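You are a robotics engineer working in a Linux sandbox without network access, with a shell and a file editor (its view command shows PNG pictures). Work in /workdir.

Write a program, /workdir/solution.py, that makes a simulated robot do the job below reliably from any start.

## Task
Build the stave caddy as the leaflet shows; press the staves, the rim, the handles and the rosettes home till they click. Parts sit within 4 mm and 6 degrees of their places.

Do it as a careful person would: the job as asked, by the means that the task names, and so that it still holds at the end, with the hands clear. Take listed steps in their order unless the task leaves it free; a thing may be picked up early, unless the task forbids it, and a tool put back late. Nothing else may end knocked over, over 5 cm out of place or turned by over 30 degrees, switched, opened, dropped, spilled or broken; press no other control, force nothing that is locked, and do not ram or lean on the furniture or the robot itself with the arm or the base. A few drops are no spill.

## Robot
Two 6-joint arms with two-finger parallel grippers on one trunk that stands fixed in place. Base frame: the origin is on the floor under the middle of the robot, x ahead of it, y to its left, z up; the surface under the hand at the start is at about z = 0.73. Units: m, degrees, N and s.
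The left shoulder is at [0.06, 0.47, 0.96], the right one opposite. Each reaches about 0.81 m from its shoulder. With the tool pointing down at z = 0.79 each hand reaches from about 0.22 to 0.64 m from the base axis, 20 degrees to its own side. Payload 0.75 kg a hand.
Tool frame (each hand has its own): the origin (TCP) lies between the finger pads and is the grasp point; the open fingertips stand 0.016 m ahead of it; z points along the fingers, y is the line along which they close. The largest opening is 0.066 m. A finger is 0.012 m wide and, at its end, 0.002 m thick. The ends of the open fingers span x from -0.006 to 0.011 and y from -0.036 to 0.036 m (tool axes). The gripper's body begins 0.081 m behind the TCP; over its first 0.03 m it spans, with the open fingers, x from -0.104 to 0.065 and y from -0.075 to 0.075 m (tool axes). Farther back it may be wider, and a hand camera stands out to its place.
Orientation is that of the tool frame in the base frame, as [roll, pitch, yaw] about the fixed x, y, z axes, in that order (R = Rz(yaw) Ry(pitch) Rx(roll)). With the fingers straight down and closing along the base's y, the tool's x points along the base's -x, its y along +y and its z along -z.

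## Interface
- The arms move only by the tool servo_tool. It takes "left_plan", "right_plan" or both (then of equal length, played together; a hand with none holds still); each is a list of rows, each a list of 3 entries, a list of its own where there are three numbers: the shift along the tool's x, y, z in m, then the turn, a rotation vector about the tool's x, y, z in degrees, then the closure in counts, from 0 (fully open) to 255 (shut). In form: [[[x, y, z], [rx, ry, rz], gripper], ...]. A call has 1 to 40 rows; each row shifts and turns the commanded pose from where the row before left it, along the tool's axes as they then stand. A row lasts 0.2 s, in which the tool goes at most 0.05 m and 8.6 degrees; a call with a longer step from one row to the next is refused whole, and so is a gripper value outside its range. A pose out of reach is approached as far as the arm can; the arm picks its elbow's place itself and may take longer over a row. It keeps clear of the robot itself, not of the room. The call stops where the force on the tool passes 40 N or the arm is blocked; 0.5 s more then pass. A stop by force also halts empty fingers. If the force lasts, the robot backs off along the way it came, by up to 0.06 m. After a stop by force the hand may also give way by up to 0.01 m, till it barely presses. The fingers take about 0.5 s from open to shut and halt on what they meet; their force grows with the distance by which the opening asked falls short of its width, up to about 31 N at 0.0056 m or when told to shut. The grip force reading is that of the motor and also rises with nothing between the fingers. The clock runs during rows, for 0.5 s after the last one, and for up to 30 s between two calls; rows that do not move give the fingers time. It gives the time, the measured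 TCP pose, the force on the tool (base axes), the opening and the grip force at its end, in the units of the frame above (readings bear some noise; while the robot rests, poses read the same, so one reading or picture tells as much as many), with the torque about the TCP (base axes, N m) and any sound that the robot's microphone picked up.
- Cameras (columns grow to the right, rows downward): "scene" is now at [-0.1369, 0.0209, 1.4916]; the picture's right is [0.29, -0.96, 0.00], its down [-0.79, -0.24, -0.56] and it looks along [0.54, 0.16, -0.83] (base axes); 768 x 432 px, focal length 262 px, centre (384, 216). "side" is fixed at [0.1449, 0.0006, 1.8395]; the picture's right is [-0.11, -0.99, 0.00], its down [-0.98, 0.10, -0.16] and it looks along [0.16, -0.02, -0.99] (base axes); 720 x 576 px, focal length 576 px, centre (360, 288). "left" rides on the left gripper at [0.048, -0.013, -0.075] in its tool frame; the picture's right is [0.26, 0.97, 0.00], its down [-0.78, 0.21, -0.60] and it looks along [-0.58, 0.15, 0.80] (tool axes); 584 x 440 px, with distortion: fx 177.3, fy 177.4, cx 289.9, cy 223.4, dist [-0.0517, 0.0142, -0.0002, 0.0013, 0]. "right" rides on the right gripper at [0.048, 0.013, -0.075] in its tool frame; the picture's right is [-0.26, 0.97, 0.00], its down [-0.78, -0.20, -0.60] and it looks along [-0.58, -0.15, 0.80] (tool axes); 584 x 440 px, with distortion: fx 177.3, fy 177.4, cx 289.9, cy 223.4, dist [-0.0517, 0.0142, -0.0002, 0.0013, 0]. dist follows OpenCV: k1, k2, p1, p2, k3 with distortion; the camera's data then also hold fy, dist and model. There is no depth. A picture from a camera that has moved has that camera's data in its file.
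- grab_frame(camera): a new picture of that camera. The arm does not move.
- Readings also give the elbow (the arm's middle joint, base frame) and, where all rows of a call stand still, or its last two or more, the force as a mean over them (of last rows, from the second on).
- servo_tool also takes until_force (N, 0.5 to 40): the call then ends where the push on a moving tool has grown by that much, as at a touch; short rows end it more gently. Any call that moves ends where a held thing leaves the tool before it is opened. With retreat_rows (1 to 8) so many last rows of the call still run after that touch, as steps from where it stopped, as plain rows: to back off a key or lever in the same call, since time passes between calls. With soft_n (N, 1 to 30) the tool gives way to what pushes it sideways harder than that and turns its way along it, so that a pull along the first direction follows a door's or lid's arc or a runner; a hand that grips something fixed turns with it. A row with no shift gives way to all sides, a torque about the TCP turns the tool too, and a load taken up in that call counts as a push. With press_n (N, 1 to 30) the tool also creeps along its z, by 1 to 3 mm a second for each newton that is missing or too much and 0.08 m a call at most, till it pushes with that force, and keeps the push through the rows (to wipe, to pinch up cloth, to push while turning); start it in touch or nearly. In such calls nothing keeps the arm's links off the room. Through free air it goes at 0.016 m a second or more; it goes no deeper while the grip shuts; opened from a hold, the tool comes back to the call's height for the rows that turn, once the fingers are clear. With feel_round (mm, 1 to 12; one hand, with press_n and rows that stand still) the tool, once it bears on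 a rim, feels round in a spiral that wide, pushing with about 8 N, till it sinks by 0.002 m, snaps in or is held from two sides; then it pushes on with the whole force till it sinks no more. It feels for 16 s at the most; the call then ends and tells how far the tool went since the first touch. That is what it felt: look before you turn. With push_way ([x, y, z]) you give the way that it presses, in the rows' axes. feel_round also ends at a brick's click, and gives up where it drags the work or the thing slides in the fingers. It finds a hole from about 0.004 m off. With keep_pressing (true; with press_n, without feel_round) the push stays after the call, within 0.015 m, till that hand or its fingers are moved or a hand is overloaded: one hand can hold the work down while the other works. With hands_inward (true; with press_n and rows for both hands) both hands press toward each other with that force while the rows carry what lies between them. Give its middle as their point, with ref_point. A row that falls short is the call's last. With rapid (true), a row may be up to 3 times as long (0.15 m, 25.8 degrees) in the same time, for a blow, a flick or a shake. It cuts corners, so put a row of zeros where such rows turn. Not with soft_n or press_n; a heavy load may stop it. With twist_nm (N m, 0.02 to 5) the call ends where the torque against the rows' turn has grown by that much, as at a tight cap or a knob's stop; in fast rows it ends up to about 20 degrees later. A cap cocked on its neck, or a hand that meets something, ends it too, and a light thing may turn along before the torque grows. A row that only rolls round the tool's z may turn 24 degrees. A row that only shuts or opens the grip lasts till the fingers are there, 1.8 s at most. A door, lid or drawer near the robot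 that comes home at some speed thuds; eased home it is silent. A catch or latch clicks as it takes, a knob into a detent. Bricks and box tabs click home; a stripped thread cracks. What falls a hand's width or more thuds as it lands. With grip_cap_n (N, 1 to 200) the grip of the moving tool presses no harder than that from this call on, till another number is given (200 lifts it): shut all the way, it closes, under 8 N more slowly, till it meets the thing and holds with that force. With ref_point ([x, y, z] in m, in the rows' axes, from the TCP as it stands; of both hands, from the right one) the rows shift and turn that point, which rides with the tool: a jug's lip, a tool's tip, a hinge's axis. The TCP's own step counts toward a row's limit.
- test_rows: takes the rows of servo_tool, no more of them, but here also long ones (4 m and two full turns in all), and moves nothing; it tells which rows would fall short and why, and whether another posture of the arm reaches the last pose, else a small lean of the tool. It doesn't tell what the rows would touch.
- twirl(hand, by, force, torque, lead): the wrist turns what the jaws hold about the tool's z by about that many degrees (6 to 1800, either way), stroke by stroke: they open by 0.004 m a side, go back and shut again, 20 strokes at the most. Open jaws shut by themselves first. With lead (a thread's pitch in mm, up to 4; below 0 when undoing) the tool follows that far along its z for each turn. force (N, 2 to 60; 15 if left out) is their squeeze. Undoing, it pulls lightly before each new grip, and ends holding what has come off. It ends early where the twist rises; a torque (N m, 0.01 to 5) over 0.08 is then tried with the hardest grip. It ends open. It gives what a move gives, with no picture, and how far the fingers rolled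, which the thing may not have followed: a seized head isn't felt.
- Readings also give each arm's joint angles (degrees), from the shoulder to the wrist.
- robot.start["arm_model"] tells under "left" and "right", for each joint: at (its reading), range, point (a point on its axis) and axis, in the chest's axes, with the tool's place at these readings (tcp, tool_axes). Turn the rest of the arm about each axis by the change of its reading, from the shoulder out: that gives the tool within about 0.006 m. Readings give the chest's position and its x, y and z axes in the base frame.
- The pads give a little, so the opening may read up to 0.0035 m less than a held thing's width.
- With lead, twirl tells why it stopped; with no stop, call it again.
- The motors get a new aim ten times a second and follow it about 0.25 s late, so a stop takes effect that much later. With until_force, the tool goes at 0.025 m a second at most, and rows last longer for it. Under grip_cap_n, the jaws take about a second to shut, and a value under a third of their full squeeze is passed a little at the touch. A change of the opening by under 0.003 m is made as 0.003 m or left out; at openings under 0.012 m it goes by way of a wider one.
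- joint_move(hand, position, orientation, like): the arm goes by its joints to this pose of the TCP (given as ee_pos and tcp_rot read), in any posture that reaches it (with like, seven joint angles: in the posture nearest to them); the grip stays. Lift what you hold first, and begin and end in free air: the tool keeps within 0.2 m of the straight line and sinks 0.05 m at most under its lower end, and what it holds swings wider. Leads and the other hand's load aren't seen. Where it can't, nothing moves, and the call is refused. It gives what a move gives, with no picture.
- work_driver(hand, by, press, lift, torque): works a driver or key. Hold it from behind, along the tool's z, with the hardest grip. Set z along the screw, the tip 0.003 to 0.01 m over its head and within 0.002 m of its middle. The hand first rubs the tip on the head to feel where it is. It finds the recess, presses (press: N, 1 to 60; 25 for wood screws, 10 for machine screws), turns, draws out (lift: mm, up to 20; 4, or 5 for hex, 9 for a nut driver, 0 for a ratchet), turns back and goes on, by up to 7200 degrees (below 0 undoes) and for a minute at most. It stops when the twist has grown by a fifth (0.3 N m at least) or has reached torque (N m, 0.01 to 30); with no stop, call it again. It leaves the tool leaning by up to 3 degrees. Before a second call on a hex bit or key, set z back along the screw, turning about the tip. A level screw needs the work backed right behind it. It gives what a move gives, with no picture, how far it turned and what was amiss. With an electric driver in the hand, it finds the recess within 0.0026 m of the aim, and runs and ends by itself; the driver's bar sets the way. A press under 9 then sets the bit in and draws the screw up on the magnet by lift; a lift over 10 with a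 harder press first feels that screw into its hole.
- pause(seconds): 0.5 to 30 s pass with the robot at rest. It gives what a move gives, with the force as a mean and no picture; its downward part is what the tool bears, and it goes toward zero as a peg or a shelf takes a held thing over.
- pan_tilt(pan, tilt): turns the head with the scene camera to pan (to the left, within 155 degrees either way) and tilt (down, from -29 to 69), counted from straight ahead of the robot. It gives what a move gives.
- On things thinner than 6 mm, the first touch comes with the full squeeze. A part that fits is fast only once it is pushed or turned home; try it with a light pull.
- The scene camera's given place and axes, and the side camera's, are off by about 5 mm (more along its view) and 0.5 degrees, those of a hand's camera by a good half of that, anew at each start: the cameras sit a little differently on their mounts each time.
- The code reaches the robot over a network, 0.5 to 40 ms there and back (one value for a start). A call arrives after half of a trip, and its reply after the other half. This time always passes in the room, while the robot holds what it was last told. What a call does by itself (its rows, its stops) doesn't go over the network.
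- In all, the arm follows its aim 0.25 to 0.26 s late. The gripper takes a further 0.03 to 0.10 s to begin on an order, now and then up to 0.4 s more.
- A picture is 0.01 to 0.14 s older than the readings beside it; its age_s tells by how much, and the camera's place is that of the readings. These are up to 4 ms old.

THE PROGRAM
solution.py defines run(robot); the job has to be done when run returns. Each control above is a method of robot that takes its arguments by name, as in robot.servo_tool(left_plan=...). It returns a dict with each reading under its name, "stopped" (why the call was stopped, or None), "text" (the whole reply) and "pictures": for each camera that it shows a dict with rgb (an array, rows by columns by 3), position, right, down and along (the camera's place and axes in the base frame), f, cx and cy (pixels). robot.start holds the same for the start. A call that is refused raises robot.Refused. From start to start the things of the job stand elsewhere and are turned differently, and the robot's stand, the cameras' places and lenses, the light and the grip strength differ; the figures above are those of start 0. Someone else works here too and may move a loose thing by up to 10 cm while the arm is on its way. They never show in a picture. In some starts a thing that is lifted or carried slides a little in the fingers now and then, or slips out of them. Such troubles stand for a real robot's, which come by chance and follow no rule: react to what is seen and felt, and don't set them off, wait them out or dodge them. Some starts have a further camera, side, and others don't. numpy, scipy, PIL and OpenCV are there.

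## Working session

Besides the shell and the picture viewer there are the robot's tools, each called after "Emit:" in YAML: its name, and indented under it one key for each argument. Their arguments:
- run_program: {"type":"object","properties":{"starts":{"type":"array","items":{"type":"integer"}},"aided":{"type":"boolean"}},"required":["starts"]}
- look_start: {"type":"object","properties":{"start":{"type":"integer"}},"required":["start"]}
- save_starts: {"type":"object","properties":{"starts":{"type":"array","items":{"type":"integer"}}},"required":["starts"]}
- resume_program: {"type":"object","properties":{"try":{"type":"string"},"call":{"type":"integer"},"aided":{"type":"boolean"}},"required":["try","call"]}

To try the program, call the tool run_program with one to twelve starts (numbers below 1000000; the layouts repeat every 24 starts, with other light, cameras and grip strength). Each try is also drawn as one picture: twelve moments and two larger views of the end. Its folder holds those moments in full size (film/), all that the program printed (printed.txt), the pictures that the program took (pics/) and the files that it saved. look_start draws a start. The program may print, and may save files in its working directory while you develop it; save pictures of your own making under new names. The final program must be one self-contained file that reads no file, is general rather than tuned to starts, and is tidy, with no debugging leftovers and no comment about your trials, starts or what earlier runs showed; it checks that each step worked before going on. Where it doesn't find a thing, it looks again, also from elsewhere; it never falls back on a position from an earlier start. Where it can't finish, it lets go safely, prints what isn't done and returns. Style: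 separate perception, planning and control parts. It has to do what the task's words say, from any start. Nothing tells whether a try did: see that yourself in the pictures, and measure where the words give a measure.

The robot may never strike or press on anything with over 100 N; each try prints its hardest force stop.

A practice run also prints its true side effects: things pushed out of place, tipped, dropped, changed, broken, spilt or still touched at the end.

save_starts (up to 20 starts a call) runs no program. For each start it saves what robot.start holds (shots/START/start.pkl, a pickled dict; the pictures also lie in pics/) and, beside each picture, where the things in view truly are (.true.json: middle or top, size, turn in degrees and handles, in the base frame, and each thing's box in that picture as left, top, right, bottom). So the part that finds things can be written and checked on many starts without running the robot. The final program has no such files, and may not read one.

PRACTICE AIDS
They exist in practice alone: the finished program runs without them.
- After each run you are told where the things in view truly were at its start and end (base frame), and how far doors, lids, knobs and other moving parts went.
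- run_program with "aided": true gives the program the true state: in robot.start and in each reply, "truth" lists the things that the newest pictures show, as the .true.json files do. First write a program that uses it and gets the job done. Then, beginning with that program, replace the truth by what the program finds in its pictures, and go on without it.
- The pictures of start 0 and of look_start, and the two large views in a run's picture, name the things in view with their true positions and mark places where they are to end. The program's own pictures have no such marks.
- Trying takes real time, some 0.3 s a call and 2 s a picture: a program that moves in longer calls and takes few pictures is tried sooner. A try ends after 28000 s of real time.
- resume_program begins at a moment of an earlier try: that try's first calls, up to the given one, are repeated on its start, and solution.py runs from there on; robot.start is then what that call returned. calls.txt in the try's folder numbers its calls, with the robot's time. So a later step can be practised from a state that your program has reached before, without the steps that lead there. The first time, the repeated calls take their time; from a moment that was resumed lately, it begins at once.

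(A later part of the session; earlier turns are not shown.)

```bash
cd /workdir/dev; cat src/82_top.py src/90_run.py src/70_job.py
```

```text
    # The rim

    def fit_on_rim(self):
        self.persist(self.right, self.take_rim, self.put_rim, self.rim_sits)
        self.rimmed = True

    def take_rim(self, arm):
        rim = self.seek_rim()
        easy, grip, rim, _ = best_transfer(arm.chain, rim_grips(), 0.04, (either_way(rim), self.tray_blocks(), 0.1),
                                           (either_way(self.rim_seat()), [], 0.05))
        note("rim grip", rim[:3, 3] / MM, easy, 180 - tilt_of(grip), grip[:3, 3] / MM)
        arm.travel(shifted(rim @ grip, 0.05 * UP), self.floor, 0.05)
        seen, backing = fit_rim(arm.look(), rim, (6, 6, 3, 1, 1, 3))
        note("rim again", (seen - rim)[:3, 3] / MM, tilt_of(seen), backing)
        if backing < 0.5:
            raise Trouble("the rim is no longer where it was")
        self.close_on(arm, seen, grip, 0.04, 0.014, RIM_BODY)
        self.lift_clear(arm)

    def put_rim(self, arm):
        hand = inverse(arm.load)
        aside = pose((-0.04 * hand[:3, 0] - 2.1 * hand[:3, 3]) * [1, 1, 0])
        seat = easiest(arm.chain, [seat @ hand for seat in either_way(self.rim_seat())], arm.width) @ arm.load
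        view = self.hover(arm, [shifted(seat, 0.04 * UP) @ aside])
        load, backing = fit_load(view, arm.tool, arm.load, rim_outline)
        if backing < 0.5:
            self.put_back(arm)
            raise Trouble("the rim is not to be seen in the fingers")
        arm.load = load
        self.confirm_caddy(arm, arm.past_load(view))
        tool = turned_like(self.rim_seat(RIM_THICKNESS), seat) @ inverse(load)
        arm.move(shifted(tool, 0.025 * UP), shifted(tool, 0.005 * UP))
        self.push_home(arm, tool, load[:3, 3], 4.5 * MM, 0.036)
        arm.rise(0.035)

    def rim_sits(self, arm):
        """Whether the rim is on the staves; if it has not clicked yet, both fingertips press it home."""
        for _ in range(3):
            arm.closure = 0
            view = self.look_at(arm, self.rim_seat()[:3, 3], 0.16) or arm.look()
            guesses = [self.rim_seat(), self.rim_seat(6 * MM)] + rim_guesses(view, self.rim_seat()[:2, 3], 0.2, STAVE_TOP)
            rim, backing = max((fit_rim(view, guess, (4, 4, 4, 2, 2, 2)) for guess in guesses), key=lambda fit: fit[1])
            note("rim on", (rim - self.rim_seat())[:3, 3] / MM, tilt_of(rim), backing, self.clicked)
            if backing < 0.6 or rim[2, 3] > STAVE_TOP + 9 * MM or tilt_of(rim) > 5:
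                return False
            self.places["base"] = turned_like(levelled(rim, BASE_TOP), self.places["base"])
            if self.clicked:
                return True
            plans = [(grip_at(rim[:3, 3], rim[:3, :3] @ hand_down(yaw, lean), lowest_corner(lean)), lean)
                     for yaw in (0, 180) for lean in range(-24, 41, 8)]
            tool, lean = max(plans, key=lambda plan: ease(arm.chain, plan[0], OPEN, lift=0.03) - abs(plan[1]) / 100)
            arm.travel(shifted(tool, 8 * MM * UP), self.floor, OPEN)
            arm.settle(shifted(tool, 6 * MM * UP), lowest_corner(lean), within=MM)
            arm.move(shifted(tool, -2 * MM * UP), stride=0.003, free=False)
            if not self.clicked:
                arm.press(tool, lowest_corner(lean), 31, STAVE_TOP - 6 * MM)
            arm.rise(0.03)
        return self.clicked or rim[2, 3] < STAVE_TOP + 2 * MM

    # The handles

    def fit_on_handles(self):
        for self.seat in sorted(HANDLE_SEATS, key=lambda seat: -(self.rim_seat() @ seat)[0, 3]):
            self.persist(self.right, self.take_handle, self.put_handle, self.handle_sits)
            self.handles.append(self.seat)
            self.on_rim.append(apply(self.seat, HANDLE_BODY))
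            checkpoint(self, "handle")

    def take_handle(self, arm):
        handle = self.seek_handle()
        easy, grip, handle, _ = best_transfer(arm.chain, handle_grips(), 0.03, (either_way(handle), [], 0.06),
                                              (either_way(self.rim_seat() @ self.seat), [], 0.06))
        note("handle grip", easy, 180 - tilt_of(grip))
        arm.travel(shifted(handle @ grip, 0.055 * UP), self.floor, 0.03)
        self.close_on(arm, handle, grip, 0.03, 0.045, [HANDLE_BODY])
        arm.rise(0.025)

    def put_handle(self, arm):
        self.floor = TOP_HEIGHT
        view = self.hover(arm, either_way(self.rim_seat(0.06) @ self.seat))
        self.confirm_caddy(arm, arm.past_load(view))
        hovering = arm.tool @ arm.load
        arm.move(turned_like(self.rim_seat(0.06) @ self.seat, hovering) @ inverse(arm.load))
        arm.move(turned_like(self.rim_seat(0.018) @ self.seat, hovering) @ inverse(arm.load))
        close = arm.look()
        self.spot_caddy(arm.past_load(close))
        arm.load = sight_held_handle([view, close], arm.tool, arm.load)
        tool = turned_like(self.rim_seat(HANDLE_PEG) @ self.seat, hovering) @ inverse(arm.load)
        self.push_home(arm, tool, arm.load[:3, 3], 4 * MM, 0.026)
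        arm.rise(0.055)

    def handle_sits(self, arm):
        """Whether a handle stands in its holes; one that has not clicked yet is pressed home."""
        for _ in range(3):
            arm.closure = 0
            view = self.seek_caddy(arm)
            seat = self.rim_seat() @ self.seat
            shares = [handle_shows(view, shifted(seat, above * UP)) for above in (0, 5 * MM)]
            note("handle on", shares, self.clicked)
            if self.clicked or max(shares) < 0.4:
                return self.clicked
            top = apply(seat, (HANDLE_TOP + 4 * MM) * UP)
            bore = self.tap_home(arm, top, top, self.caddy_blocks(), 9 * MM)
        return self.clicked or bore

    # The rosettes

    def fit_on_rosettes(self):
        for self.hole in ROSETTE_HOLES:
            self.persist(self.right, self.take_rosette, self.put_rosette, self.rosette_sits)
            self.on_rim.append(ROSETTE_BODY + self.hole - ROSETTE_PIN * UP)
            checkpoint(self, "rosette")

    def rosette_place(self, above):
        """The pose of a rosette whose pin ends so far above the mouth of its hole."""
        return self.rim_seat(above) @ pose(self.hole)

    def take_rosette(self, arm):
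        """Takes a rosette; one that has tipped over where it is hard to get at is laid down elsewhere instead."""
        rosette = self.seek_rosette()
        blocks = self.tray_blocks() + self.caddy_blocks() + [Block(pose(), (1, 1), min(rosette[2, 3], TRAY))]
        self.rosettes.insert(0, rosette)
        plan = best_transfer(arm.chain, rosette_grips(), 0.042, (level_ways(rosette), blocks, 0.06),
                             (any_way(self.rosette_place(-ROSETTE_PIN)), self.caddy_blocks(), 0.06))
        note("rosette grip", plan[0], 180 - tilt_of(plan[1]), 180 - tilt_of(plan[2] @ plan[1]))
        if plan[0] < 0 and tilt_of(rosette) > 10:
            places = handy_places(arm.chain, rosette, self.spare_spots(), rosette_grips(), 0.042, blocks)
            easy, grip, _, place = best_transfer(arm.chain, tipped_grips(), 0.042, ([rosette], blocks, 0.06), (places, blocks, 0.06))
            note("rosette move", easy, 180 - tilt_of(rosette @ grip), place[:3, 3] / MM)
            if easy > plan[0] + 0.1:
                self.pick_rosette(arm, rosette, grip)
                self.set_down(arm, place @ inverse(arm.load))
                self.rosettes[0] = place
                raise Trouble("the rosette had no room for the hand")
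        self.pick_rosette(arm, plan[2], plan[1])
        self.rosettes.pop(0)

    def pick_rosette(self, arm, rosette, grip):
        arm.travel(shifted(rosette @ grip, 0.035 * UP), self.floor, 0.05)
        face = apply(rosette, ROSETTE_FACE * UP)
        seen, likeness = fit_rosette([arm.look()], rosette)
        shift = apply(seen, ROSETTE_FACE * UP) - face
        note("rosette again", shift / MM, tilt_of(seen), likeness)
        if likeness < 0.25 or np.linalg.norm(shift) > 0.012 or abs(tilt_of(seen) - tilt_of(rosette)) > 10:
            raise Trouble("the rosette is no longer where it was")
        self.close_on(arm, shifted(rosette, shift), grip, 0.042, 0.014, [ROSETTE_BODY])
        if arm.width < 0.016:
            arm.grip(0.042)
            raise Trouble("the rosette has tipped in the fingers")
        arm.rise(0.03)

    def put_rosette(self, arm):
        tools = [place @ inverse(arm.load) for place in any_way(self.rosette_place(-ROSETTE_PIN))]
        rotation = easiest(arm.chain, tools, 0.04, self.caddy_blocks())[:3, :3]

        def held_at(above):
            return grip_at(self.rosette_place(above)[:3, 3], rotation, arm.load[:3, 3])

        arm.travel(held_at(0.05), self.crossing(arm))
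        self.confirm_caddy(arm, arm.past_load(arm.look()))
        arm.move(held_at(0.05), held_at(0.006))
        view = arm.look()
        self.spot_caddy(arm.past_load(view))
        load, backing = sight_held_rosette(view, arm.tool, arm.load)
        if backing < 0.45:
            self.put_back(arm)
            raise Trouble("the rosette is not to be seen in the fingers")
        arm.load = load
        self.push_home(arm, held_at(0), arm.load[:3, 3], 3 * MM, 0.04)
        arm.rise(0.03)

    def rosette_sits(self, arm):
        """Whether a rosette is in its hole; one that has not clicked yet is pressed home."""
        for _ in range(3):
            arm.closure = 0
            view = self.seek_caddy(arm)
            seat = self.rosette_place(-ROSETTE_PIN)
            seen = find_rosettes(view, seat[:2, 3], 0.03, seat[2, 3])
            note("rosette on", [(s - seat)[:3, 3] / MM for s in seen], self.clicked)
            if self.clicked or not seen:
                return self.clicked
            top = apply(seat, (HEART_TOP + 3 * MM) * UP)
            bore = self.tap_home(arm, top, top, self.caddy_blocks(), 9 * MM)
        return self.clicked or bore

    def withdraw(self):
        """Sets down what is still held and takes both hands clear."""
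        for arm, step in itertools.product((self.left, self.right), (self.back_off, self.put_back, self.park)):
            if step != self.put_back or arm.holds:
                with contextlib.suppress(Trouble, arm.robot.Refused):
                    step(arm)


def run(robot):
    job = Job(robot)
    steps = [("finding the kit", job.get_ready), ("bringing the base within reach", job.centre_base), ("the pad", job.lay_pad),
             ("the staves", job.set_staves), ("the bands", job.slip_on_bands), ("the rim", job.fit_on_rim),
             ("the handles", job.fit_on_handles), ("the rosettes", job.fit_on_rosettes)]
    for done, (name, step) in enumerate(steps):
        try:
            step()
        except (Trouble, robot.Refused) as trouble:
            print("Stopped, as %s. Not done: %s." % (trouble, ", ".join(name for name, _ in steps[done:])))
            break
    else:
        print("The caddy is built.")
    job.withdraw()


# ======================================================================================
# The job: what is known of the table, and finding things on it
# ======================================================================================

# Distance, turn, lean and side lean of the views in which an arm learns its offsets.
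LEARNING_VIEWS = [(0.22, 0, 0, 0), (0.21, -45, 10, 0), (0.21, 0, 10, -22), (0.21, 45, 10, 0), (0.21, 0, 10, 22),
                  (0.24, 0, 35, 0), (0.28, 20, 0, 0)]
ALL_ROUND = [(0, 0, 0), (-20, 8, -24), (20, 8, 24), (0, 30, 0)]
PLATE_HEIGHTS = {"base": BASE_TOP, "rim": TRAY + RIM_THICKNESS}
MIDDLE_SPOTS = [(x, y) for y in (0.0, 0.12, -0.12) for x in (0.44, 0.32, 0.55)]
LEFT_SPOTS = [(0.43, 0.28), (0.33, 0.22), (0.53, 0.2), (0.56, 0.38), (0.33, 0.4), (0.25, 0.28), (0.45, 0.48), (0.62, 0.28)]
RIGHT_SPOTS = [(0.33, -0.22), (0.25, -0.25), (0.43, -0.25), (0.33, -0.4), (0.45, -0.42), (0.23, -0.42), (0.33, -0.1),
               (0.55, -0.3), (0.55, -0.48), (0.33, -0.58)]


class Scout:
    """Looks for the parts with the hands' cameras and remembers where they are."""

    def __init__(self, robot):
        self.left, self.right = Arm(robot, "left"), Arm(robot, "right")
        self.records, self.outlines, self.table_views = [], {}, []
        self.places, self.rosettes, self.mistaken = {}, [], []
        self.looks, self.layers, self.rimmed, self.handles = 0, 0, False, []
        self.floor, self.on_rim, self.caught = SAFE_HEIGHT, [], None
        self.standing = np.zeros(len(STAVE_HOLES), bool)
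        self.racked = np.ones(len(RACK_PLACES), bool)

    def home(self, arm):
        return pose((0.33, -0.36 * arm.chain.side, 1.0), hand_down(20 * arm.chain.side))

    def park(self, arm):
        if gap(arm.target, self.home(arm))[0] > 0.02:
            arm.travel(self.home(arm), 0.94)

    def look_at(self, arm, target, *how):
        """Pictures the target; None if the arm cannot get such a view."""
        floor = self.crossing(arm)
        tool = viewpoint(arm.chain, np.asarray(target, float), *how, floor=floor)
        if tool is None:
            return None
        arm.travel(tool, floor)
        return arm.past_load(arm.look())

    def crossing(self, arm):
        """The height at which a hand, with what it holds, clears all that is on the table."""
        return max(self.floor, self.floor - FINGERTIP - 5 * MM + arm.overhang())

    def sweep(self, arm, spots):
        """Overviews of these spots of the table, one after the other."""
        for (x, y), turn in zip(spots, itertools.cycle((0, -30, 25))):
            view = self.look_at(arm, (x, y, TRAY), 0.3, turn)
            if view is not None:
                yield view, (x, y)

    def near(self, arm, place, spots):
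        """Views of a place: two close ones, then overviews about it and of other spots."""
        for _ in range(2):
            self.looks += 1
            turn = (0, 30, -30)[self.looks % 3]
            view = self.look_at(arm, place - (0, 0.12 * arm.chain.side * arm.holds, 0), 0.22, turn)
            if view is not None:
                yield view, place[:2]
        around = [place[:2] + shift for shift in ((0, 0), (0.08, 0), (0, 0.1), (0, -0.1))]
        yield from self.sweep(arm, around + spots)

    def learn(self, arm, name, spots, views):
        """Finds a plate and pictures it from several sides, for the arm's calibration."""
        z, taken = PLATE_HEIGHTS[name], []
        for view, _ in self.sweep(arm, spots):
            taken.append(view)
            sighting = sight_plates(view, z).get(name)
            if sighting:
                break
        else:
            raise Trouble("the %s is not to be seen" % name)
        self.records.append((arm.chain, name, z, sighting))
        for how in views:
            view = self.look_at(arm, sighting.plate[:3, 3], *how)
            if view is not None:
                taken.append(view)
                found = sight_plates(view, z).get(name)
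                if found:
                    sighting = found
                    self.records.append((arm.chain, name, z, found))
        if arm.chain not in self.outlines:
            arm.chain.mount_error, self.outlines[arm.chain] = sight_fingers(arm.chain, taken)
        plates = calibrate(self.records, self.outlines)
        for (_, kind, height, _), plate in zip(self.records, plates):
            self.places[kind] = levelled(plate, height)
        self.table_views += [(arm.chain, view) for view in taken]
        for chain, view in self.table_views:
            view.camera = chain.true_pose(view.joints) @ chain.mount()

    def get_ready(self):
        """Calibrates both arms on the base and the rim, and finds the stave rack."""
        for arm in (self.left, self.right):
            arm.jump(self.home(arm))
        self.learn(self.left, "base", MIDDLE_SPOTS, LEARNING_VIEWS)
        self.park(self.left)
        self.learn(self.right, "base", [self.places["base"][:2, 3]] + MIDDLE_SPOTS, LEARNING_VIEWS)
        self.learn(self.right, "rim", RIGHT_SPOTS, LEARNING_VIEWS[:4])
        self.seek_rack()
        for _, view in self.table_views[-4:]:
            self.note_rosettes(view)

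    def seek_rack(self):
        """Finds the stave rack, starting behind the rim."""
        for spot in [self.places["rim"][:2, 3] + (0.2, -0.07), (0.5, -0.3), (0.6, -0.3), (0.5, -0.4), (0.5, -0.2)]:
            views = [self.look_at(self.right, (*spot, 0.78), 0.24, turn, 15) for turn in (-25, 25)]
            views = [view for view in views if view is not None]
            if views:
                rack, scores = find_rack(views, spot)
                note("rack", rack[:2, 3], scores)
                if np.median(scores) > 0.15:
                    self.places["rack"] = rack
                    self.note_rosettes(views[0])
                    return
        raise Trouble("the staves are not to be seen")

    def note_rosettes(self, view, middle=None):
        """Notes the rosettes that a view shows about a point or the right tray, and returns them."""
        view = view.behind([apply(self.places["base"], CADDY_BODY)] * self.rimmed)
        seen = find_rosettes(view, apply(self.places["rack"], TRAY_MIDDLE) if middle is None else middle, 0.26, TRAY)
        self.rosettes = seen + [old for old in self.rosettes if all(gap(old, new)[0] > 0.02 for new in seen)]
        return seen

    def layer_height(self, more=0):
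        return BASE_TOP + (self.layers + more) * BAND_HEIGHT

    def rim_seat(self, above=0.0):
        return levelled(self.places["base"], STAVE_TOP + above)

    def caddy_guesses(self, view):
        """Poses at which the view may show the base, beginning with the known one."""
        known = self.places["base"]
        yield known
        if self.rimmed:
            yield from rim_guesses(view, known[:2, 3], 0.22, STAVE_TOP)
        yield from find_pads(view, known[:2, 3], 0.2, BASE_TOP)
        if self.layers:
            yield from band_guesses(view, known[:2, 3], 0.25, self.layer_height(-1))
        sighting = sight_plates(view, BASE_TOP, least=7).get("base")
        if sighting:
            yield sighting.plate

    def spot_caddy(self, view):
        """Notes the base's pose if the view shows it; returns whether it does."""
        known, fits = self.places["base"], []
        for guess in self.caddy_guesses(view):
            guess = turned_like(levelled(guess, BASE_TOP), known)
            if self.rimmed:
                rim = levelled(guess, STAVE_TOP)
                hidden = view.behind([apply(rim, body) for body in self.on_rim])
                fits.append((*fit_rim(hidden, rim, (5, 5, 1.5, 0.3, 0.3, 3)), None))
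            else:
                fits.append(fit_caddy(view, guess, self.standing, self.layers))
            if fits[-1][1] > 0.72:
                break
        place, backing, each = max(fits, key=lambda fit: fit[1])
        note("caddy", (place - known)[:3, 3] / MM, wrap(yaw_of(place) - yaw_of(known)), [f[1] for f in fits], each)
        if backing > 0.53:
            self.places["base"], self.marks = levelled(place, BASE_TOP), each
        return backing > 0.53

    def seek_caddy(self, arm):
        """Finds the base where it was, or else near by; returns the view that shows it."""
        middle = self.places["base"][:3, 3] + 0.06 * self.rimmed * UP
        for view, _ in self.near(arm, middle, MIDDLE_SPOTS):
            if self.spot_caddy(view):
                return view
        raise Trouble("the base is not to be seen")

    def seek_pad(self):
        """Finds the pad in two views that agree, and notes the rosettes that they show."""
        arm = self.right
        start = self.places["pad"] if "pad" in self.places else self.places["rack"] @ flat_pose(-0.2, -0.09, 0, 0)
        for view, spot in self.near(arm, start[:3, 3], RIGHT_SPOTS + MIDDLE_SPOTS):
            for pad in find_pads(view, spot, 0.25, TRAY, ANY_LEVEL):
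                second = self.look_at(arm, pad[:3, 3], 0.19, -25)
                for again in find_pads(second, pad[:2, 3], 0.1, pad[2, 3], ANY_LEVEL) if second else []:
                    if np.linalg.norm((again - pad)[:2, 3]) < 0.012:
                        self.places["pad"] = fit_pad([view, second], again, ANY_LEVEL)[0]
                        self.note_rosettes(view)
                        return self.places["pad"]
        raise Trouble("the pad is not to be seen")

    def past_staves(self, view):
        """The view without what the standing staves hide."""
        return view.behind([apply(self.places["base"], STAVE_CORE + hole - HOLE_DEPTH * UP) for hole in STAVE_HOLES[self.standing]])

    def past_upright(self, view):
        """The view without what the standing and the racked staves hide."""
        return self.past_staves(view).behind([apply(self.places["rack"], STAVE_CORE + foot) for foot in RACK_PLACES[self.racked]])

    def all_round(self, arm, target, distance):
        """Views of a target from several sides, for finding a fallen stave."""
        arm.closure = 0
        views = (self.look_at(arm, target, distance, *how) for how in ALL_ROUND)
        return [self.past_upright(view) for view in views if view is not None]

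    def seek_stave(self):
        """Finds a fallen stave, along the way from the rack to the base and then all about.

        What looks like one is looked at closely; if nothing is clear, the likeliest is taken.
        """
        base, rack, checked = self.places["base"][:2, 3], self.places["rack"][:2, 3], []
        spots = [self.places["stave"][:2, 3]] if "stave" in self.places else []
        spots += [base, (base + rack) / 2, base + (0, 0.12), base + (0.15, 0), rack, rack - (0.2, 0.05), rack + (0.12, 0)]
        for spot in spots:
            views = self.all_round(self.right, (*spot, TRAY), 0.26)
            fits = [fit_lying_stave(views[k:] + views[:k], guess) for k in range(len(views))
                    for guess in lying_guesses(views[k], spot, 0.18)]
            for stave, likeness in sorted(fits, key=lambda fit: -fit[1]):
                others = self.mistaken + [fit[0] for fit in checked]
                if likeness > 0.17 and all(np.linalg.norm((stave - other)[:2, 3]) > 0.015 for other in others):
                    close = self.all_round(self.right, stave[:3, 3], 0.17)
                    checked.append(fit_lying_stave(close + views * (len(close) < 3), stave, range(-8, 9, 4)))
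                    note("lying?", stave[:3, 3] / MM, likeness, checked[-1][0][:3, 3] / MM, yaw_of(checked[-1][0]), tilt_of(checked[-1][0]), checked[-1][1], len(close))
                    if checked[-1][1] > 0.27:
                        return checked[-1][0]
        stave, likeness = max(checked, key=lambda fit: fit[1], default=(None, 0))
        if likeness < 0.13:
            self.mistaken, self.racked[self.slot] = [], True
            raise Trouble("the stave that has left the rack is not to be seen")
        return stave

    def sight_laid_pad(self, arm):
        """The pose of the pad on or near the base; None if it is not there."""
        arm.closure = 0
        view, base = self.past_staves(self.seek_caddy(arm)), self.places["base"]
        fits = [fit_pad([view], guess, (5, 5, 5)) for guess in [base] + pad_guesses(view, base[:2, 3], 0.15, BASE_TOP)]
        pad, backing = max(fits, key=lambda fit: fit[1])
        note("pad on base", apply(inverse(base), pad[:3, 3]) / MM, wrap(yaw_of(pad) - yaw_of(base), 180), [f[1] for f in fits])
        return turned_like(pad, base) if backing > 0.45 else None

    def seek_band(self, colour):
        """Finds a band in two views that agree, and notes the other bands that they show."""
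        arm = self.left
        start = self.places[colour][:3, 3] if colour in self.places else np.array([*LEFT_SPOTS[0], TRAY])
        for view, spot in self.near(arm, start, LEFT_SPOTS + MIDDLE_SPOTS):
            band = self.note_bands(view, spot).get(colour)
            second = None if band is None else self.look_at(arm, band[:3, 3], 0.22, -25)
            again = second and self.note_bands(second, band[:2, 3]).get(colour)
            if again is not None and gap(turned_like(again, band), band)[0] < 0.012:
                self.places[colour] = fit_band([view, second], again)[0]
                return self.places[colour]
        raise Trouble("the %s band is not to be seen" % colour)

    def note_bands(self, view, middle):
        """Notes the loose bands that a view shows, and returns them by colour."""
        found = {colour: place for colour, place in find_bands(view, middle, 0.28, TRAY).items()
                 if gap(place, self.places["base"])[0] > 0.08}
        self.places.update(found)
        return found

    def seek_rim(self):
        for view, _ in self.near(self.right, self.places["rim"][:3, 3], RIGHT_SPOTS + MIDDLE_SPOTS):
            sighting = sight_plates(view, PLATE_HEIGHTS["rim"]).get("rim")
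            if sighting:
                self.places["rim"] = levelled(sighting.plate, sighting.plate[2, 3])
                return self.places["rim"]
        raise Trouble("the rim is not to be seen")

    def seek_handle(self):
        """Finds a handle in its rack."""
        slots = [self.places["rack"] @ slot for slot in HANDLE_SLOTS]
        for view, _ in self.near(self.right, (self.places["rack"] @ HANDLE_RACK)[:3, 3], []):
            self.note_rosettes(view)
            for slot in slots:
                note("handle?", handle_shows(view, slot))
                if handle_shows(view, slot) > 0.5:
                    return slot
        raise Trouble("no handle is to be seen")

    def seek_rosette(self):
        """Finds a loose rosette in two views that agree."""
        arm = self.right
        start = self.rosettes[0][:3, 3] if self.rosettes else apply(self.places["rack"], TRAY_MIDDLE)
        for view, spot in self.near(arm, start, RIGHT_SPOTS + MIDDLE_SPOTS):
            for rosette in self.note_rosettes(view, spot):
                second = self.look_at(arm, rosette[:3, 3], 0.2, -30, 15)
                for again in find_rosettes(second, rosette[:2, 3], 0.04, TRAY) if second else []:
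                    place, likeness = max((fit_rosette([view, second], shifted(again, lower * UP), 6) for lower in (0, TABLE - TRAY)),
                                          key=lambda fit: fit[1])
                    note("rosette", place[:3, 3] / MM, tilt_of(place), yaw_of(place), likeness)
                    if likeness > 0.36 and place[2, 3] < TRAY + 0.025:
                        self.rosettes = [other for other in self.rosettes if gap(other, place)[0] > 0.025]
                        return place
        raise Trouble("no rosette is to be seen")

    def band_blocks(self):
        """The bands that wait for their turn."""
        return [Block(self.places[colour], np.add(BAND_HALF, BAND_WALL / 2), TRAY + BAND_HEIGHT, BAND_CORNER, BAND_WALL)
                for colour in BANDS[self.layers + 1:] if colour in self.places]

    def tray_blocks(self, without=None):
        """What stands on the right tray, but for the stave in one slot."""
        rack = self.places["rack"]
        blocks = [Block(rack, (0.035, 0.112), TRAY + RACK_HEIGHT), Block(rack @ ROSETTE_RACK, (0.012, 0.045), TRAY + 0.014),
                  Block(rack @ HANDLE_RACK, (0.047, 0.039), TRAY + 0.013)]
        blocks += [Block(rack @ slot, (0.046, 0.007), TRAY + 0.055) for slot in HANDLE_SLOTS if len(self.handles) < 2]
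        blocks += [post(apply(rack, RACK_PLACES[slot]), STAVE_RADIUS, TRAY + STAVE_LENGTH)
                   for slot in np.flatnonzero(self.racked) if slot != without]
        return blocks + [post(rosette[:3, 3], ROSETTE_RADIUS, rosette[2, 3] + HEART_TOP) for rosette in self.rosettes]

    def low_blocks(self):
        """All that is known to stand about while the staves are set."""
        base, rim = self.places["base"], self.places["rim"]
        return self.tray_blocks() + self.stave_blocks() + [Block(rim, BASE_HALF, rim[2, 3]), Block(base, BASE_HALF, BASE_TOP),
                                                           Block(base, PAD_HALF, BASE_TOP + PAD_THICKNESS)]

    def spare_spots(self):
        """Spots of the right tray that are free once the pad and the rim have left it."""
        return apply(self.places["rack"], [(-0.21, y, 0) for y in (-0.08, -0.02, 0.04)])

    def caddy_blocks(self):
        """The caddy with its rim, and its handles."""
        rim = self.rim_seat()
        return [Block(rim, (0.072, 0.056), STAVE_TOP - 0.008)] + [Block(rim @ seat, (0.04, 0.005), STAVE_TOP + HANDLE_TOP)
                                                                  for seat in self.handles]

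    def stave_blocks(self):
        return [post(hole, STAVE_RADIUS, STAVE_TOP) for hole in apply(self.places["base"], STAVE_HOLES[self.standing])]
```

```bash
cd /workdir/dev; cat src/00_head.py src/05_kit.py src/10_robot.py src/50_control.py
```

```text
"""Builds the stave caddy: pad, ten staves, four bands, rim, two handles and two rosettes.

Sections: geometry, kit and robot data, perception, control, planning, the job.
Lengths are in metres, angles in degrees, poses are 4 x 4 matrices in the base frame.
"""
import contextlib
import copy
import functools
import itertools

import cv2
import numpy as np
from scipy import ndimage
from scipy.optimize import least_squares
from scipy.spatial.transform import Rotation

MM = 0.001
UP = np.array([0.0, 0.0, 1.0])


def note(*words):
    pass


class Trouble(Exception):
    """A step has not worked out."""


# ======================================================================================
# Geometry
# ======================================================================================

def spin(axis, angle):
    """Rotation matrix about the x (0), y (1) or z (2) axis."""
    c, s = np.cos(np.radians(angle)), np.sin(np.radians(angle))
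    i, j = (axis + 1) % 3, (axis + 2) % 3
    m = np.eye(3)
    m[i, i], m[i, j], m[j, i], m[j, j] = c, -s, s, c
    return m


def from_rotvec(vector):
    return cv2.Rodrigues(np.radians(np.asarray(vector, float)))[0]


def to_rotvec(matrix):
    return Rotation.from_matrix(matrix).as_rotvec(degrees=True)


def turn_onto(a, b):
    """The shortest rotation that takes one direction to another."""
    axis = np.cross(a, b)
    return from_rotvec(unit(axis) * np.degrees(np.arctan2(np.linalg.norm(axis), np.dot(a, b))))


def pose(position=(0, 0, 0), rotation=np.eye(3)):
    m = np.eye(4)
    m[:3, :3], m[:3, 3] = rotation, position
    return m


def flat_pose(x, y, z, yaw):
    return pose((x, y, z), spin(2, yaw))


def inverse(m):
    return pose(-m[:3, :3].T @ m[:3, 3], m[:3, :3].T)


def apply(m, points):
    return np.asarray(points, float) @ m[:3, :3].T + m[:3, 3]


def shifted(m, shift):
    return pose(m[:3, 3] + shift, m[:3, :3])


def nudged(m, change):
    """The pose shifted (mm) along and turned about its own axes."""
    return m @ pose(np.asarray(change[:3]) * MM, from_rotvec(change[3:]))


def blend(a, b, share):
    turn = from_rotvec(share * to_rotvec(a[:3, :3].T @ b[:3, :3]))
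    return pose(a[:3, 3] + share * (b[:3, 3] - a[:3, 3]), a[:3, :3] @ turn)


def gap(a, b):
    """Distance and angle between two poses."""
    return np.linalg.norm(a[:3, 3] - b[:3, 3]), np.linalg.norm(to_rotvec(a[:3, :3].T @ b[:3, :3]))


def unit(v):
    v = np.asarray(v, float)
    return v / np.maximum(np.linalg.norm(v, axis=-1, keepdims=True), 1e-12)


def bearing(v):
    return np.degrees(np.arctan2(v[1], v[0]))


def heading(angle):
    return spin(2, angle)[:, 0]


def yaw_of(m):
    return bearing(m[:3, 0])


def tilt_of(m):
    return np.degrees(np.arccos(np.clip(m[2, 2], -1, 1)))


def wrap(angle, period=360.0):
    return (angle + period / 2) % period - period / 2


def hand_down(yaw, lean=0.0, lean_to=None):
    """Tool rotation with the camera facing along yaw and the fingers leaning towards lean_to."""
    across = heading((yaw if lean_to is None else lean_to) - 90)
    return from_rotvec(lean * across) @ spin(2, yaw) @ np.diag([-1.0, 1.0, -1.0])


# ======================================================================================
# The kit, as the leaflet shows it
# ======================================================================================

def rectangle(x, y, z=0.0):
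    return np.array([(x, y, z), (-x, y, z), (-x, -y, z), (x, -y, z)], float) * MM


def cuboid(x, y, low, high, middle=(0, 0)):
    return np.vstack([rectangle(x, y, low), rectangle(x, y, high)]) + np.array([*middle, 0]) * MM


def frame(x, y, inner_x, inner_y, height):
    """The corners of a frame's four bars."""
    return [bar for side in (-1, 1) for bar in (cuboid(x, (y - inner_y) / 2, 0, height, (0, side * (y + inner_y) / 2)),
                                                cuboid((x - inner_x) / 2, y, 0, height, (side * (x + inner_x) / 2, 0)))]


TABLE, TRAY = 0.730, 0.738
PLATFORM_EDGE, PLATFORM_FACE = 0.183, (0.776, 0.83)
BASE_HALF, BASE_TOP = (68 * MM, 52 * MM), 0.748
STAVE_HOLES = np.vstack([rectangle(36, 38), rectangle(54, 18), rectangle(0, 38)[::2]])
HOLE_RADIUS, HOLE_DEPTH = 4.65 * MM, 12 * MM
PAD_HALF, PAD_THICKNESS, PAD_ROUNDING = (46 * MM, 29 * MM), 14 * MM, 2.5 * MM
PAD_BODY = cuboid(46, 29, 0, 13)
STAVE_LENGTH, STAVE_RADIUS, STAVE_END_RADIUS, STAVE_TAPER = 96 * MM, 4.5 * MM, 3 * MM, 3 * MM
STAVE_TOP = BASE_TOP - HOLE_DEPTH + STAVE_LENGTH
STAVE_BODY, STAVE_CORE = cuboid(7, 7, -2, 96), cuboid(4.7, 4.7, 12, 96)
# A lying stave's pose has its origin in the middle and its x along the axis; this turns it into a standing one's.
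FROM_FOOT = pose((-STAVE_LENGTH / 2, 0, 0), spin(1, 90))
STAVE_AXIS = np.outer(np.linspace(-0.5, 0.5, 7), (STAVE_LENGTH, 0, 0))
BANDS = ["black", "cream", "pink", "brown"]
BAND_HALF, BAND_CORNER, BAND_WALL, BAND_HEIGHT = (64 * MM, 48 * MM), 12 * MM, 7 * MM, 18 * MM
BAND_BODY = frame(68, 52, 60, 44, 18)
HANDLE_HOLES = rectangle(54, 34)
ROSETTE_HOLES = rectangle(18, 38)[1::2]
RIM_HOLES = np.vstack([STAVE_HOLES, HANDLE_HOLES, ROSETTE_HOLES])
RIM_THICKNESS, RIM_WINDOW = 12 * MM, (44.5 * MM, 29.5 * MM)
RIM_BODY = [bar - RIM_THICKNESS * UP for bar in frame(68, 52, 44, 29, 12)]
CADDY_BODY = cuboid(72, 56, -18, 100)
HANDLE_CORNERS = np.array([(39.8, 0, 3.3), (30.8, 0, 39), (-30.8, 0, 39), (-39.8, 0, 3.3)]) * MM
HANDLE_RADIUS, HANDLE_PEG, HANDLE_TOP = 4.2 * MM, 9 * MM, 43 * MM
HANDLE_BODY = np.vstack([rectangle(46, 6, -2), rectangle(36, 6, 45)])
HANDLE_SEATS = [flat_pose(x * MM, 0, 0, 90) for x in (54, -54)]
# A rosette's heights are counted from the end of its pin.
ROSETTE_RADIUS, ROSETTE_PIN, ROSETTE_FACE = 15 * MM, 10 * MM, 18 * MM
HEART_RADIUS, HEART_TOP = 7.1 * MM, 22 * MM
PETAL_RADIUS, PETAL_MIDDLE = 4.6 * MM, np.array([11, 0, 18.8]) * MM
ROSETTE_BODY = cuboid(16, 16, 10, 23)
# Its petals, heart and collar as flattened balls: middle height, radius and half thickness.
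ROSETTE_BALLS = np.array([(16, 14.5, 4), (19, 7, 3.2), (12.5, 7, 3)]) * MM
# How far it leans when it has tipped over onto its pin and its petals.
ROSETTE_TIPPED = 52

# The right tray's fixed racks, in the frame of the stave rack.
RACK_PLACES = np.array([(x, y, 0) for x in (-22.5, 22.5) for y in (100, 50, 0, -50, -100)]) * MM
HANDLE_RACK, ROSETTE_RACK = flat_pose(-0.103, 0.082, 0, 0), flat_pose(-0.114, -0.0675, 0, 0)
HANDLE_SLOTS = [HANDLE_RACK @ flat_pose(0, y * MM, 12 * MM, 0) for y in (28, -28)]
RACK_HEIGHT, RACK_HOLE_RADIUS, TRAY_MIDDLE = 14 * MM, 5.1 * MM, (-0.116, 0, 0)

# ======================================================================================
# Kinematics
# ======================================================================================

UPPER_ARM, FOREARM, HAND = np.array([0.06, 0.0, 0.3]), 0.3, 0.1995
FLANGE = np.array([[0.0, 0.0, 1.0], [0.0, 1.0, 0.0], [-1.0, 0.0, 0.0]])
JOINT_LOW = np.array([-150.0, -60.0, 30.0, -80.0, 8.0, -168.0])
JOINT_HIGH = np.array([150.0, 67.0, 160.0, 80.0, 120.0, 168.0])


class Chain:
    """One arm's links, with the offsets of its joints and the mount of its camera."""

    def __init__(self, name):
        self.side = 1.0 if name == "right" else -1.0
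        self.shoulder = np.array([0.06, -0.47 * self.side, 0.96])
        place = np.array([0.0483, 0.0128 * self.side, -0.0742])
        along = unit([-0.5768, -0.1528 * self.side, 0.8025])
        right = unit(np.cross(UP, along)) * -1.0
        self.nominal_mount = pose(place, np.column_stack([right, np.cross(along, right), along]))
        self.offsets = np.zeros(6)
        self.mount_error = np.zeros(6)

    def mount(self, error=None):
        """The camera's pose in the tool frame."""
        error = self.mount_error if error is None else error
        nominal = self.nominal_mount
        return pose(nominal[:3, 3] + error[:3] * MM, nominal[:3, :3] @ from_rotvec(error[3:]))

    def links(self, q):
        """Tool pose, and a point and the direction of each joint's axis."""
        s = self.side
        waist = spin(2, s * q[0])
        elbow = self.shoulder + waist @ spin(1, q[1]) @ UPPER_ARM
        fore = waist @ spin(1, q[1] + q[2] - 90)
        wrist = elbow + FOREARM * fore[:, 0]
        rolled = fore @ spin(0, s * q[3])
        hand = rolled @ spin(1, q[4]) @ spin(0, s * q[5])
        points = np.array([self.shoulder, self.shoulder, elbow, elbow, wrist, wrist])
        axes = np.array([s * UP, waist[:, 1], waist[:, 1], s * fore[:, 0], rolled[:, 1], s * hand[:, 0]])
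        return pose(wrist + HAND * hand[:, 0], hand @ FLANGE), points, axes

    def forward(self, q):
        return self.links(q)[0]

    def levers(self, q, point):
        """Speed of a point that rides with the tool, per radian of each joint (6 x 3)."""
        _, points, axes = self.links(q)
        return np.cross(axes, point - points)

    def solve(self, tool):
        """Joint angles for a tool pose, elbow up; a pose beyond the reach is drawn in towards the shoulder."""
        s = self.side
        w = tool[:3, 3] - HAND * tool[:3, 2] - self.shoulder
        upper = np.linalg.norm(UPPER_ARM)
        crank = np.degrees(np.arctan2(UPPER_ARM[0], UPPER_ARM[2]))
        span = np.clip(np.linalg.norm(w), 0.05, upper + FOREARM - 3 * MM)
        lift = np.degrees(np.arccos((upper ** 2 + span ** 2 - FOREARM ** 2) / (2 * upper * span)))
        bend = np.degrees(np.arccos((span ** 2 - upper ** 2 - FOREARM ** 2) / (2 * upper * FOREARM)))
        q1 = np.degrees(np.arctan2(np.hypot(w[0], w[1]), w[2])) - lift - crank
        q2 = bend + crank
        m = (spin(2, bearing(w)) @ spin(1, q1 + q2 - 90)).T @ tool[:3, :3] @ FLANGE.T
        wrist = np.degrees([s * np.arctan2(m[1, 0], -m[2, 0]), np.arccos(np.clip(m[0, 0], -1, 1)),
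                            s * np.arctan2(m[0, 1], m[0, 2])])
        return np.array([s * bearing(w), q1, q2, *wrist])

    def true_pose(self, q):
        """Where the tool truly is when the motors read q."""
        return self.forward(q + self.offsets)

    def joints_for(self, tool):
        """What the motors read when the tool truly is at this pose."""
        return self.solve(tool) - self.offsets

    def margin(self, tool):
        """Degrees between a pose and the nearest end of a joint's useful range."""
        q = self.joints_for(tool)
        return min((q - JOINT_LOW).min(), (JOINT_HIGH - q).min())


# ======================================================================================
# Control
# ======================================================================================

STIFFNESS = np.array([43.0, 265.0, 227.0, 10.4, 37.0, 10.4])
# How far each joint's aim lies beyond the joint while it turns down (first row) or up;
# for the shoulder, per metre of reach.
TRAILS = np.array([[-0.28, -4.05, -0.85, -0.08, -0.12, -0.23], [0.28, -0.95, -0.18, 0.12, 0.0, 0.24]])
TRAIL_SPREAD = np.array([0.3, 0.55, 0.5, 0.35, 0.45, 0.35])
AIM_LOW, AIM_HIGH = np.array([[-174, -100, 16, -174, -100, -174], [174, 69.5, 176, 174, 125.5, 174]])
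OPEN = 66 * MM


def closure_for(width):
    return int(round(np.clip(255 * (1 - width / OPEN), 0, 255)))


class Arm:
    """Drives one arm to true poses, allowing for the sag and the friction of its soft joints."""

    def __init__(self, robot, name):
        self.robot, self.name, self.chain = robot, name, Chain(name)
        self.closure, self.clicks, self.hooking = 0, 0, None
        self.load, self.load_bodies, self.taken_at = np.eye(4), [cuboid(0, 0, 0, 0)], None
        self.take(robot.start)
        self.assume(self.joints)
        self.trails, self.run_up, self.adrift = TRAILS.copy(), np.zeros(6), True

    def take(self, reply):
        rotation = Rotation.from_euler("xyz", reply[self.name + "_tcp_rot"], degrees=True).as_matrix()
        self.joints = self.chain.solve(pose(reply[self.name + "_ee_pos"], rotation))
        self.width = reply[self.name + "_width"]
        self.force = np.array(reply[self.name + "_wrist_force"], float)
        self.reply = reply
        self.listen(reply)

    def listen(self, reply):
        self.clicks += sum(str(reply.get("heard")).count(sound) for sound in ("snap", "click"))

    def assume(self, aim):
        """Takes it that the robot's command stands at these joint aims."""
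        self.aim, self.command = np.array(aim), self.chain.forward(aim)
        self.goal, self.trail = self.joints.copy(), aim - self.joints
        self.strain, self.side_push = np.zeros(6), np.zeros(3)

    @property
    def tool(self):
        return self.chain.true_pose(self.joints)

    @property
    def target(self):
        return self.chain.true_pose(self.goal)

    @property
    def holds(self):
        """Whether something keeps the fingers apart, or has been hooked between them at their present closure."""
        return self.closure == self.hooking or self.width > OPEN * (1 - self.closure / 255) + 2.5 * MM

    def at(self, point):
        """Where a point of the tool is."""
        return apply(self.tool, point)

    def overhang(self):
        """How far below the TCP a held part may reach."""
        corners = apply(self.load, np.vstack(self.load_bodies)) if self.holds else np.zeros((1, 3))
        return np.linalg.norm(corners[:, ::2], axis=1).max()

    def loading(self, q):
        """Scale of each joint's trail: the shoulder's grows with the reach."""
        wrist = self.chain.links(q)[1][4]
        return np.array([1, np.linalg.norm((wrist - self.chain.shoulder)[:2]), 1, 1, 1, 1])

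    def at_rest(self, q):
        """The aims that hold the joints at q."""
        return q + self.trails.mean(0) * self.loading(q)

    def jump(self, tool):
        """Goes to a pose by the joints, after which the robot's aim is known exactly."""
        q = self.at_rest(self.chain.joints_for(tool))
        aim = self.chain.forward(q)
        angles = Rotation.from_matrix(aim[:3, :3]).as_euler("xyz", degrees=True)
        self.take(self.robot.joint_move(hand=self.name, position=aim[:3, 3].tolist(), orientation=angles.tolist(),
                                        like=np.insert(q, 2, 0.0).tolist()))
        self.assume(q)
        self.adrift = False

    def rows_to(self, aim, eased):
        """Rows that take the robot's command to these joint aims; eased rows slow down towards the end."""
        aim = np.clip(aim, AIM_LOW, AIM_HIGH)
        start, end = self.command, self.chain.forward(aim)
        distance, angle = gap(start, end)
        count = int(max(distance / 0.047, angle / 8.2)) + 1
        shares = list(np.arange(1, count + 1) / count)
        while eased and (1 - ([0] + shares)[-2]) * (distance + angle * 2 * MM) > 1.5 * MM:
            shares.insert(-1, (1 + ([0] + shares)[-2]) / 2)
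        rows = []
        for share in shares:
            step = inverse(self.command) @ blend(start, end, share)
            shift, turn = np.round(step[:3, 3], 4), np.round(to_rotvec(step[:3, :3]), 2)
            rows.append([shift.tolist(), turn.tolist(), self.closure])
            self.command = self.command @ pose(shift, from_rotvec(turn))
        self.aim = aim
        return rows

    def send(self, aims, rest=1, **options):
        """Plays these joint aims as rows and waits for some rows more."""
        rows = [row for k, aim in enumerate(aims) for row in self.rows_to(aim, k == len(aims) - 1)]
        rows += [[[0, 0, 0], [0, 0, 0], self.closure]] * rest
        for first in range(0, len(rows), 40):
            self.take(self.robot.servo_tool(**{self.name + "_plan": rows[first:first + 40]}, **options))
            if "left the tool" in str(self.reply["stopped"]):
                self.hooking = None
            if self.reply["stopped"] or "out of reach" in self.reply["text"]:
                self.assume(self.joints + self.trail)
                self.adrift = True
                raise Trouble("the %s arm was stopped: %s" % (self.name, self.reply["stopped"] or "out of reach"))

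    def aims_along(self, waypoints, stride):
        """Joint aims for straight lines through the waypoints, each ahead of its joint by the trail."""
        aims, start = [], self.target
        self.run_up = np.zeros(6)
        for end in waypoints:
            distance, angle = gap(start, end)
            count = int(max(distance / stride, angle / 7.5)) + 1
            for k in range(count):
                q = self.chain.joints_for(blend(start, end, (k + 1) / count))
                step = q - self.goal
                self.run_up = np.where(step * self.run_up > 0, self.run_up + step, step)
                wanted = np.where(step > 0, self.trails[1], self.trails[0]) * self.loading(q)
                self.trail = self.trail + (wanted - self.trail) * np.clip(np.abs(self.run_up) / 0.05 - 0.5, 0, 1)
                self.goal = q
                aims.append(q + self.trail)
            start = end
        return aims

    def move(self, *waypoints, stride=0.04, rest=1, free=True):
        """Moves through the waypoints; in free air, learns the trails from where it has got to."""
        self.send(self.aims_along(waypoints, stride), rest)
        if free:
            self.goal, self.trail = self.joints.copy(), self.aim - self.joints
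            loading = self.loading(self.goal)
            surprise = np.clip(self.trail / loading - self.trails, -1, 1) * np.clip(2 * loading, 0, 1) ** 4
            self.trails += 0.35 * surprise * [self.run_up < -0.07, self.run_up > 0.07]
            self.adrift |= (np.abs(self.trails - TRAILS) > 1.4 * TRAIL_SPREAD).any()
            self.trails = np.clip(self.trails, TRAILS - TRAIL_SPREAD, TRAILS + TRAIL_SPREAD)

    def travel(self, tool, height, width=None):
        """Rises to a height, crosses over without winding up the wrist, and comes down to a pose."""
        start, end = (shifted(m, max(height - m[2, 3], 0) * UP) for m in (self.target, tool))
        if self.adrift:
            note("RESYNC", self.name, (self.trails - TRAILS).ravel())
            self.move(start, free=False)
            with contextlib.suppress(self.robot.Refused):
                self.jump(start)
        first, last = self.chain.solve(start), self.chain.solve(end)
        count = int(np.abs(last - first).max() / 20) + 1
        over = [pose(blend(start, end, share)[:3, 3], self.chain.forward(first + share * (last - first))[:3, :3])
                for share in np.arange(1, count) / count]
        if width is not None:
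            if gap(start, self.target)[0] > MM:
                self.move(start, rest=0, free=False)
            self.closure = closure_for(width)
        self.move(start, *over, end, tool)

    def settle(self, tool, point=(0, 0, 0), within=0.7 * MM, tries=5):
        """Moves until a point of the tool is where this pose puts it."""
        for _ in range(tries):
            distance = np.linalg.norm(self.at(point) - apply(tool, point))
            if distance < within and gap(self.tool, tool)[1] < 0.7:
                break
            self.move(tool, stride=0.01)

    def grip(self, width):
        self.closure, self.hooking = closure_for(width), None
        self.send([], rest=4)

    def bear(self, tool, point, newtons, stride=0.008):
        """Takes a point of the tool to a place, at whatever height it bears, and pushes it down there.

        The aims trail as on a way down, and are strained beyond the joints so that the push is
        straight; what the point then misses sideways is made up for in the next push.
        """
        place = apply(tool, point)
        tool, start = shifted(tool, UP * (self.at(point) - place)), self.target
        self.goal = self.chain.joints_for(shifted(start, (tool[2, 3] - start[2, 3] + 2 * MM) * UP))
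        aims = np.array(self.aims_along([tool], stride))
        aims = np.vstack([aims, aims[-1]])
        levers = self.chain.levers(self.goal + self.chain.offsets, place)
        strain = np.degrees(levers @ (self.side_push - newtons * UP) / STIFFNESS)
        if not self.strain.any():
            aims = np.vstack([aims, aims[-1], aims[-1]])
        strains, self.strain = np.linspace(self.strain, strain, len(aims) + 1)[1:], strain
        self.send(aims + strains)
        miss = (place - self.at(point)) * [1, 1, 0]
        wanted = self.side_push + 0.6 * np.linalg.solve(levers.T / STIFFNESS @ levers, miss) * [1, 1, 0]
        axes = spin(2, bearing(place - self.chain.shoulder))
        self.side_push = axes @ np.clip(wanted @ axes, -6, 6)

    def relax(self):
        """Stops pushing and stays where it is."""
        aim = self.at_rest(self.joints)
        self.send(np.linspace(self.aim, aim, 3)[1:])
        self.assume(aim)

    def press(self, tool, point, most, lowest, highest=np.inf):
        """Pushes down at a pose, harder and harder, until a click.

        It ends without one at the most force, when the point has sunk below the lowest height,
        or when a fair push leaves it above the highest.
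        """
        clicks, pushed = self.clicks, []
        for newtons in np.arange(6, most + 13, 3.5):
            self.bear(tool, point, newtons)
            pushed.append((newtons, *((self.at(point) - apply(tool, point)) / MM).round(1), round(self.force[2], 1)))
            height = self.at(point)[2]
            if self.clicks > clicks or height < lowest or self.force[2] > (most if height < highest else 9):
                break
        note("press", len(pushed), np.array(pushed[0]), np.array(pushed[-1]), self.clicks - clicks)
        self.relax()

    def rise(self, height, stride=0.012):
        self.move(shifted(self.target, height * UP), stride=stride, free=False)

    def past_load(self, view):
        """The view without what the held part hides."""
        return view.behind([apply(self.tool @ self.load, body) for body in self.load_bodies if self.holds])

    def look(self):
        reply = self.robot.grab_frame(camera=self.name)
        self.listen(reply)
        view = View(reply["pictures"][self.name], self.tool @ self.chain.mount(), self.joints.copy(), self.width)
        mask_fingers(view, self.chain.mount())
        if not self.holds:
            mask_platform(view)
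        return view
```

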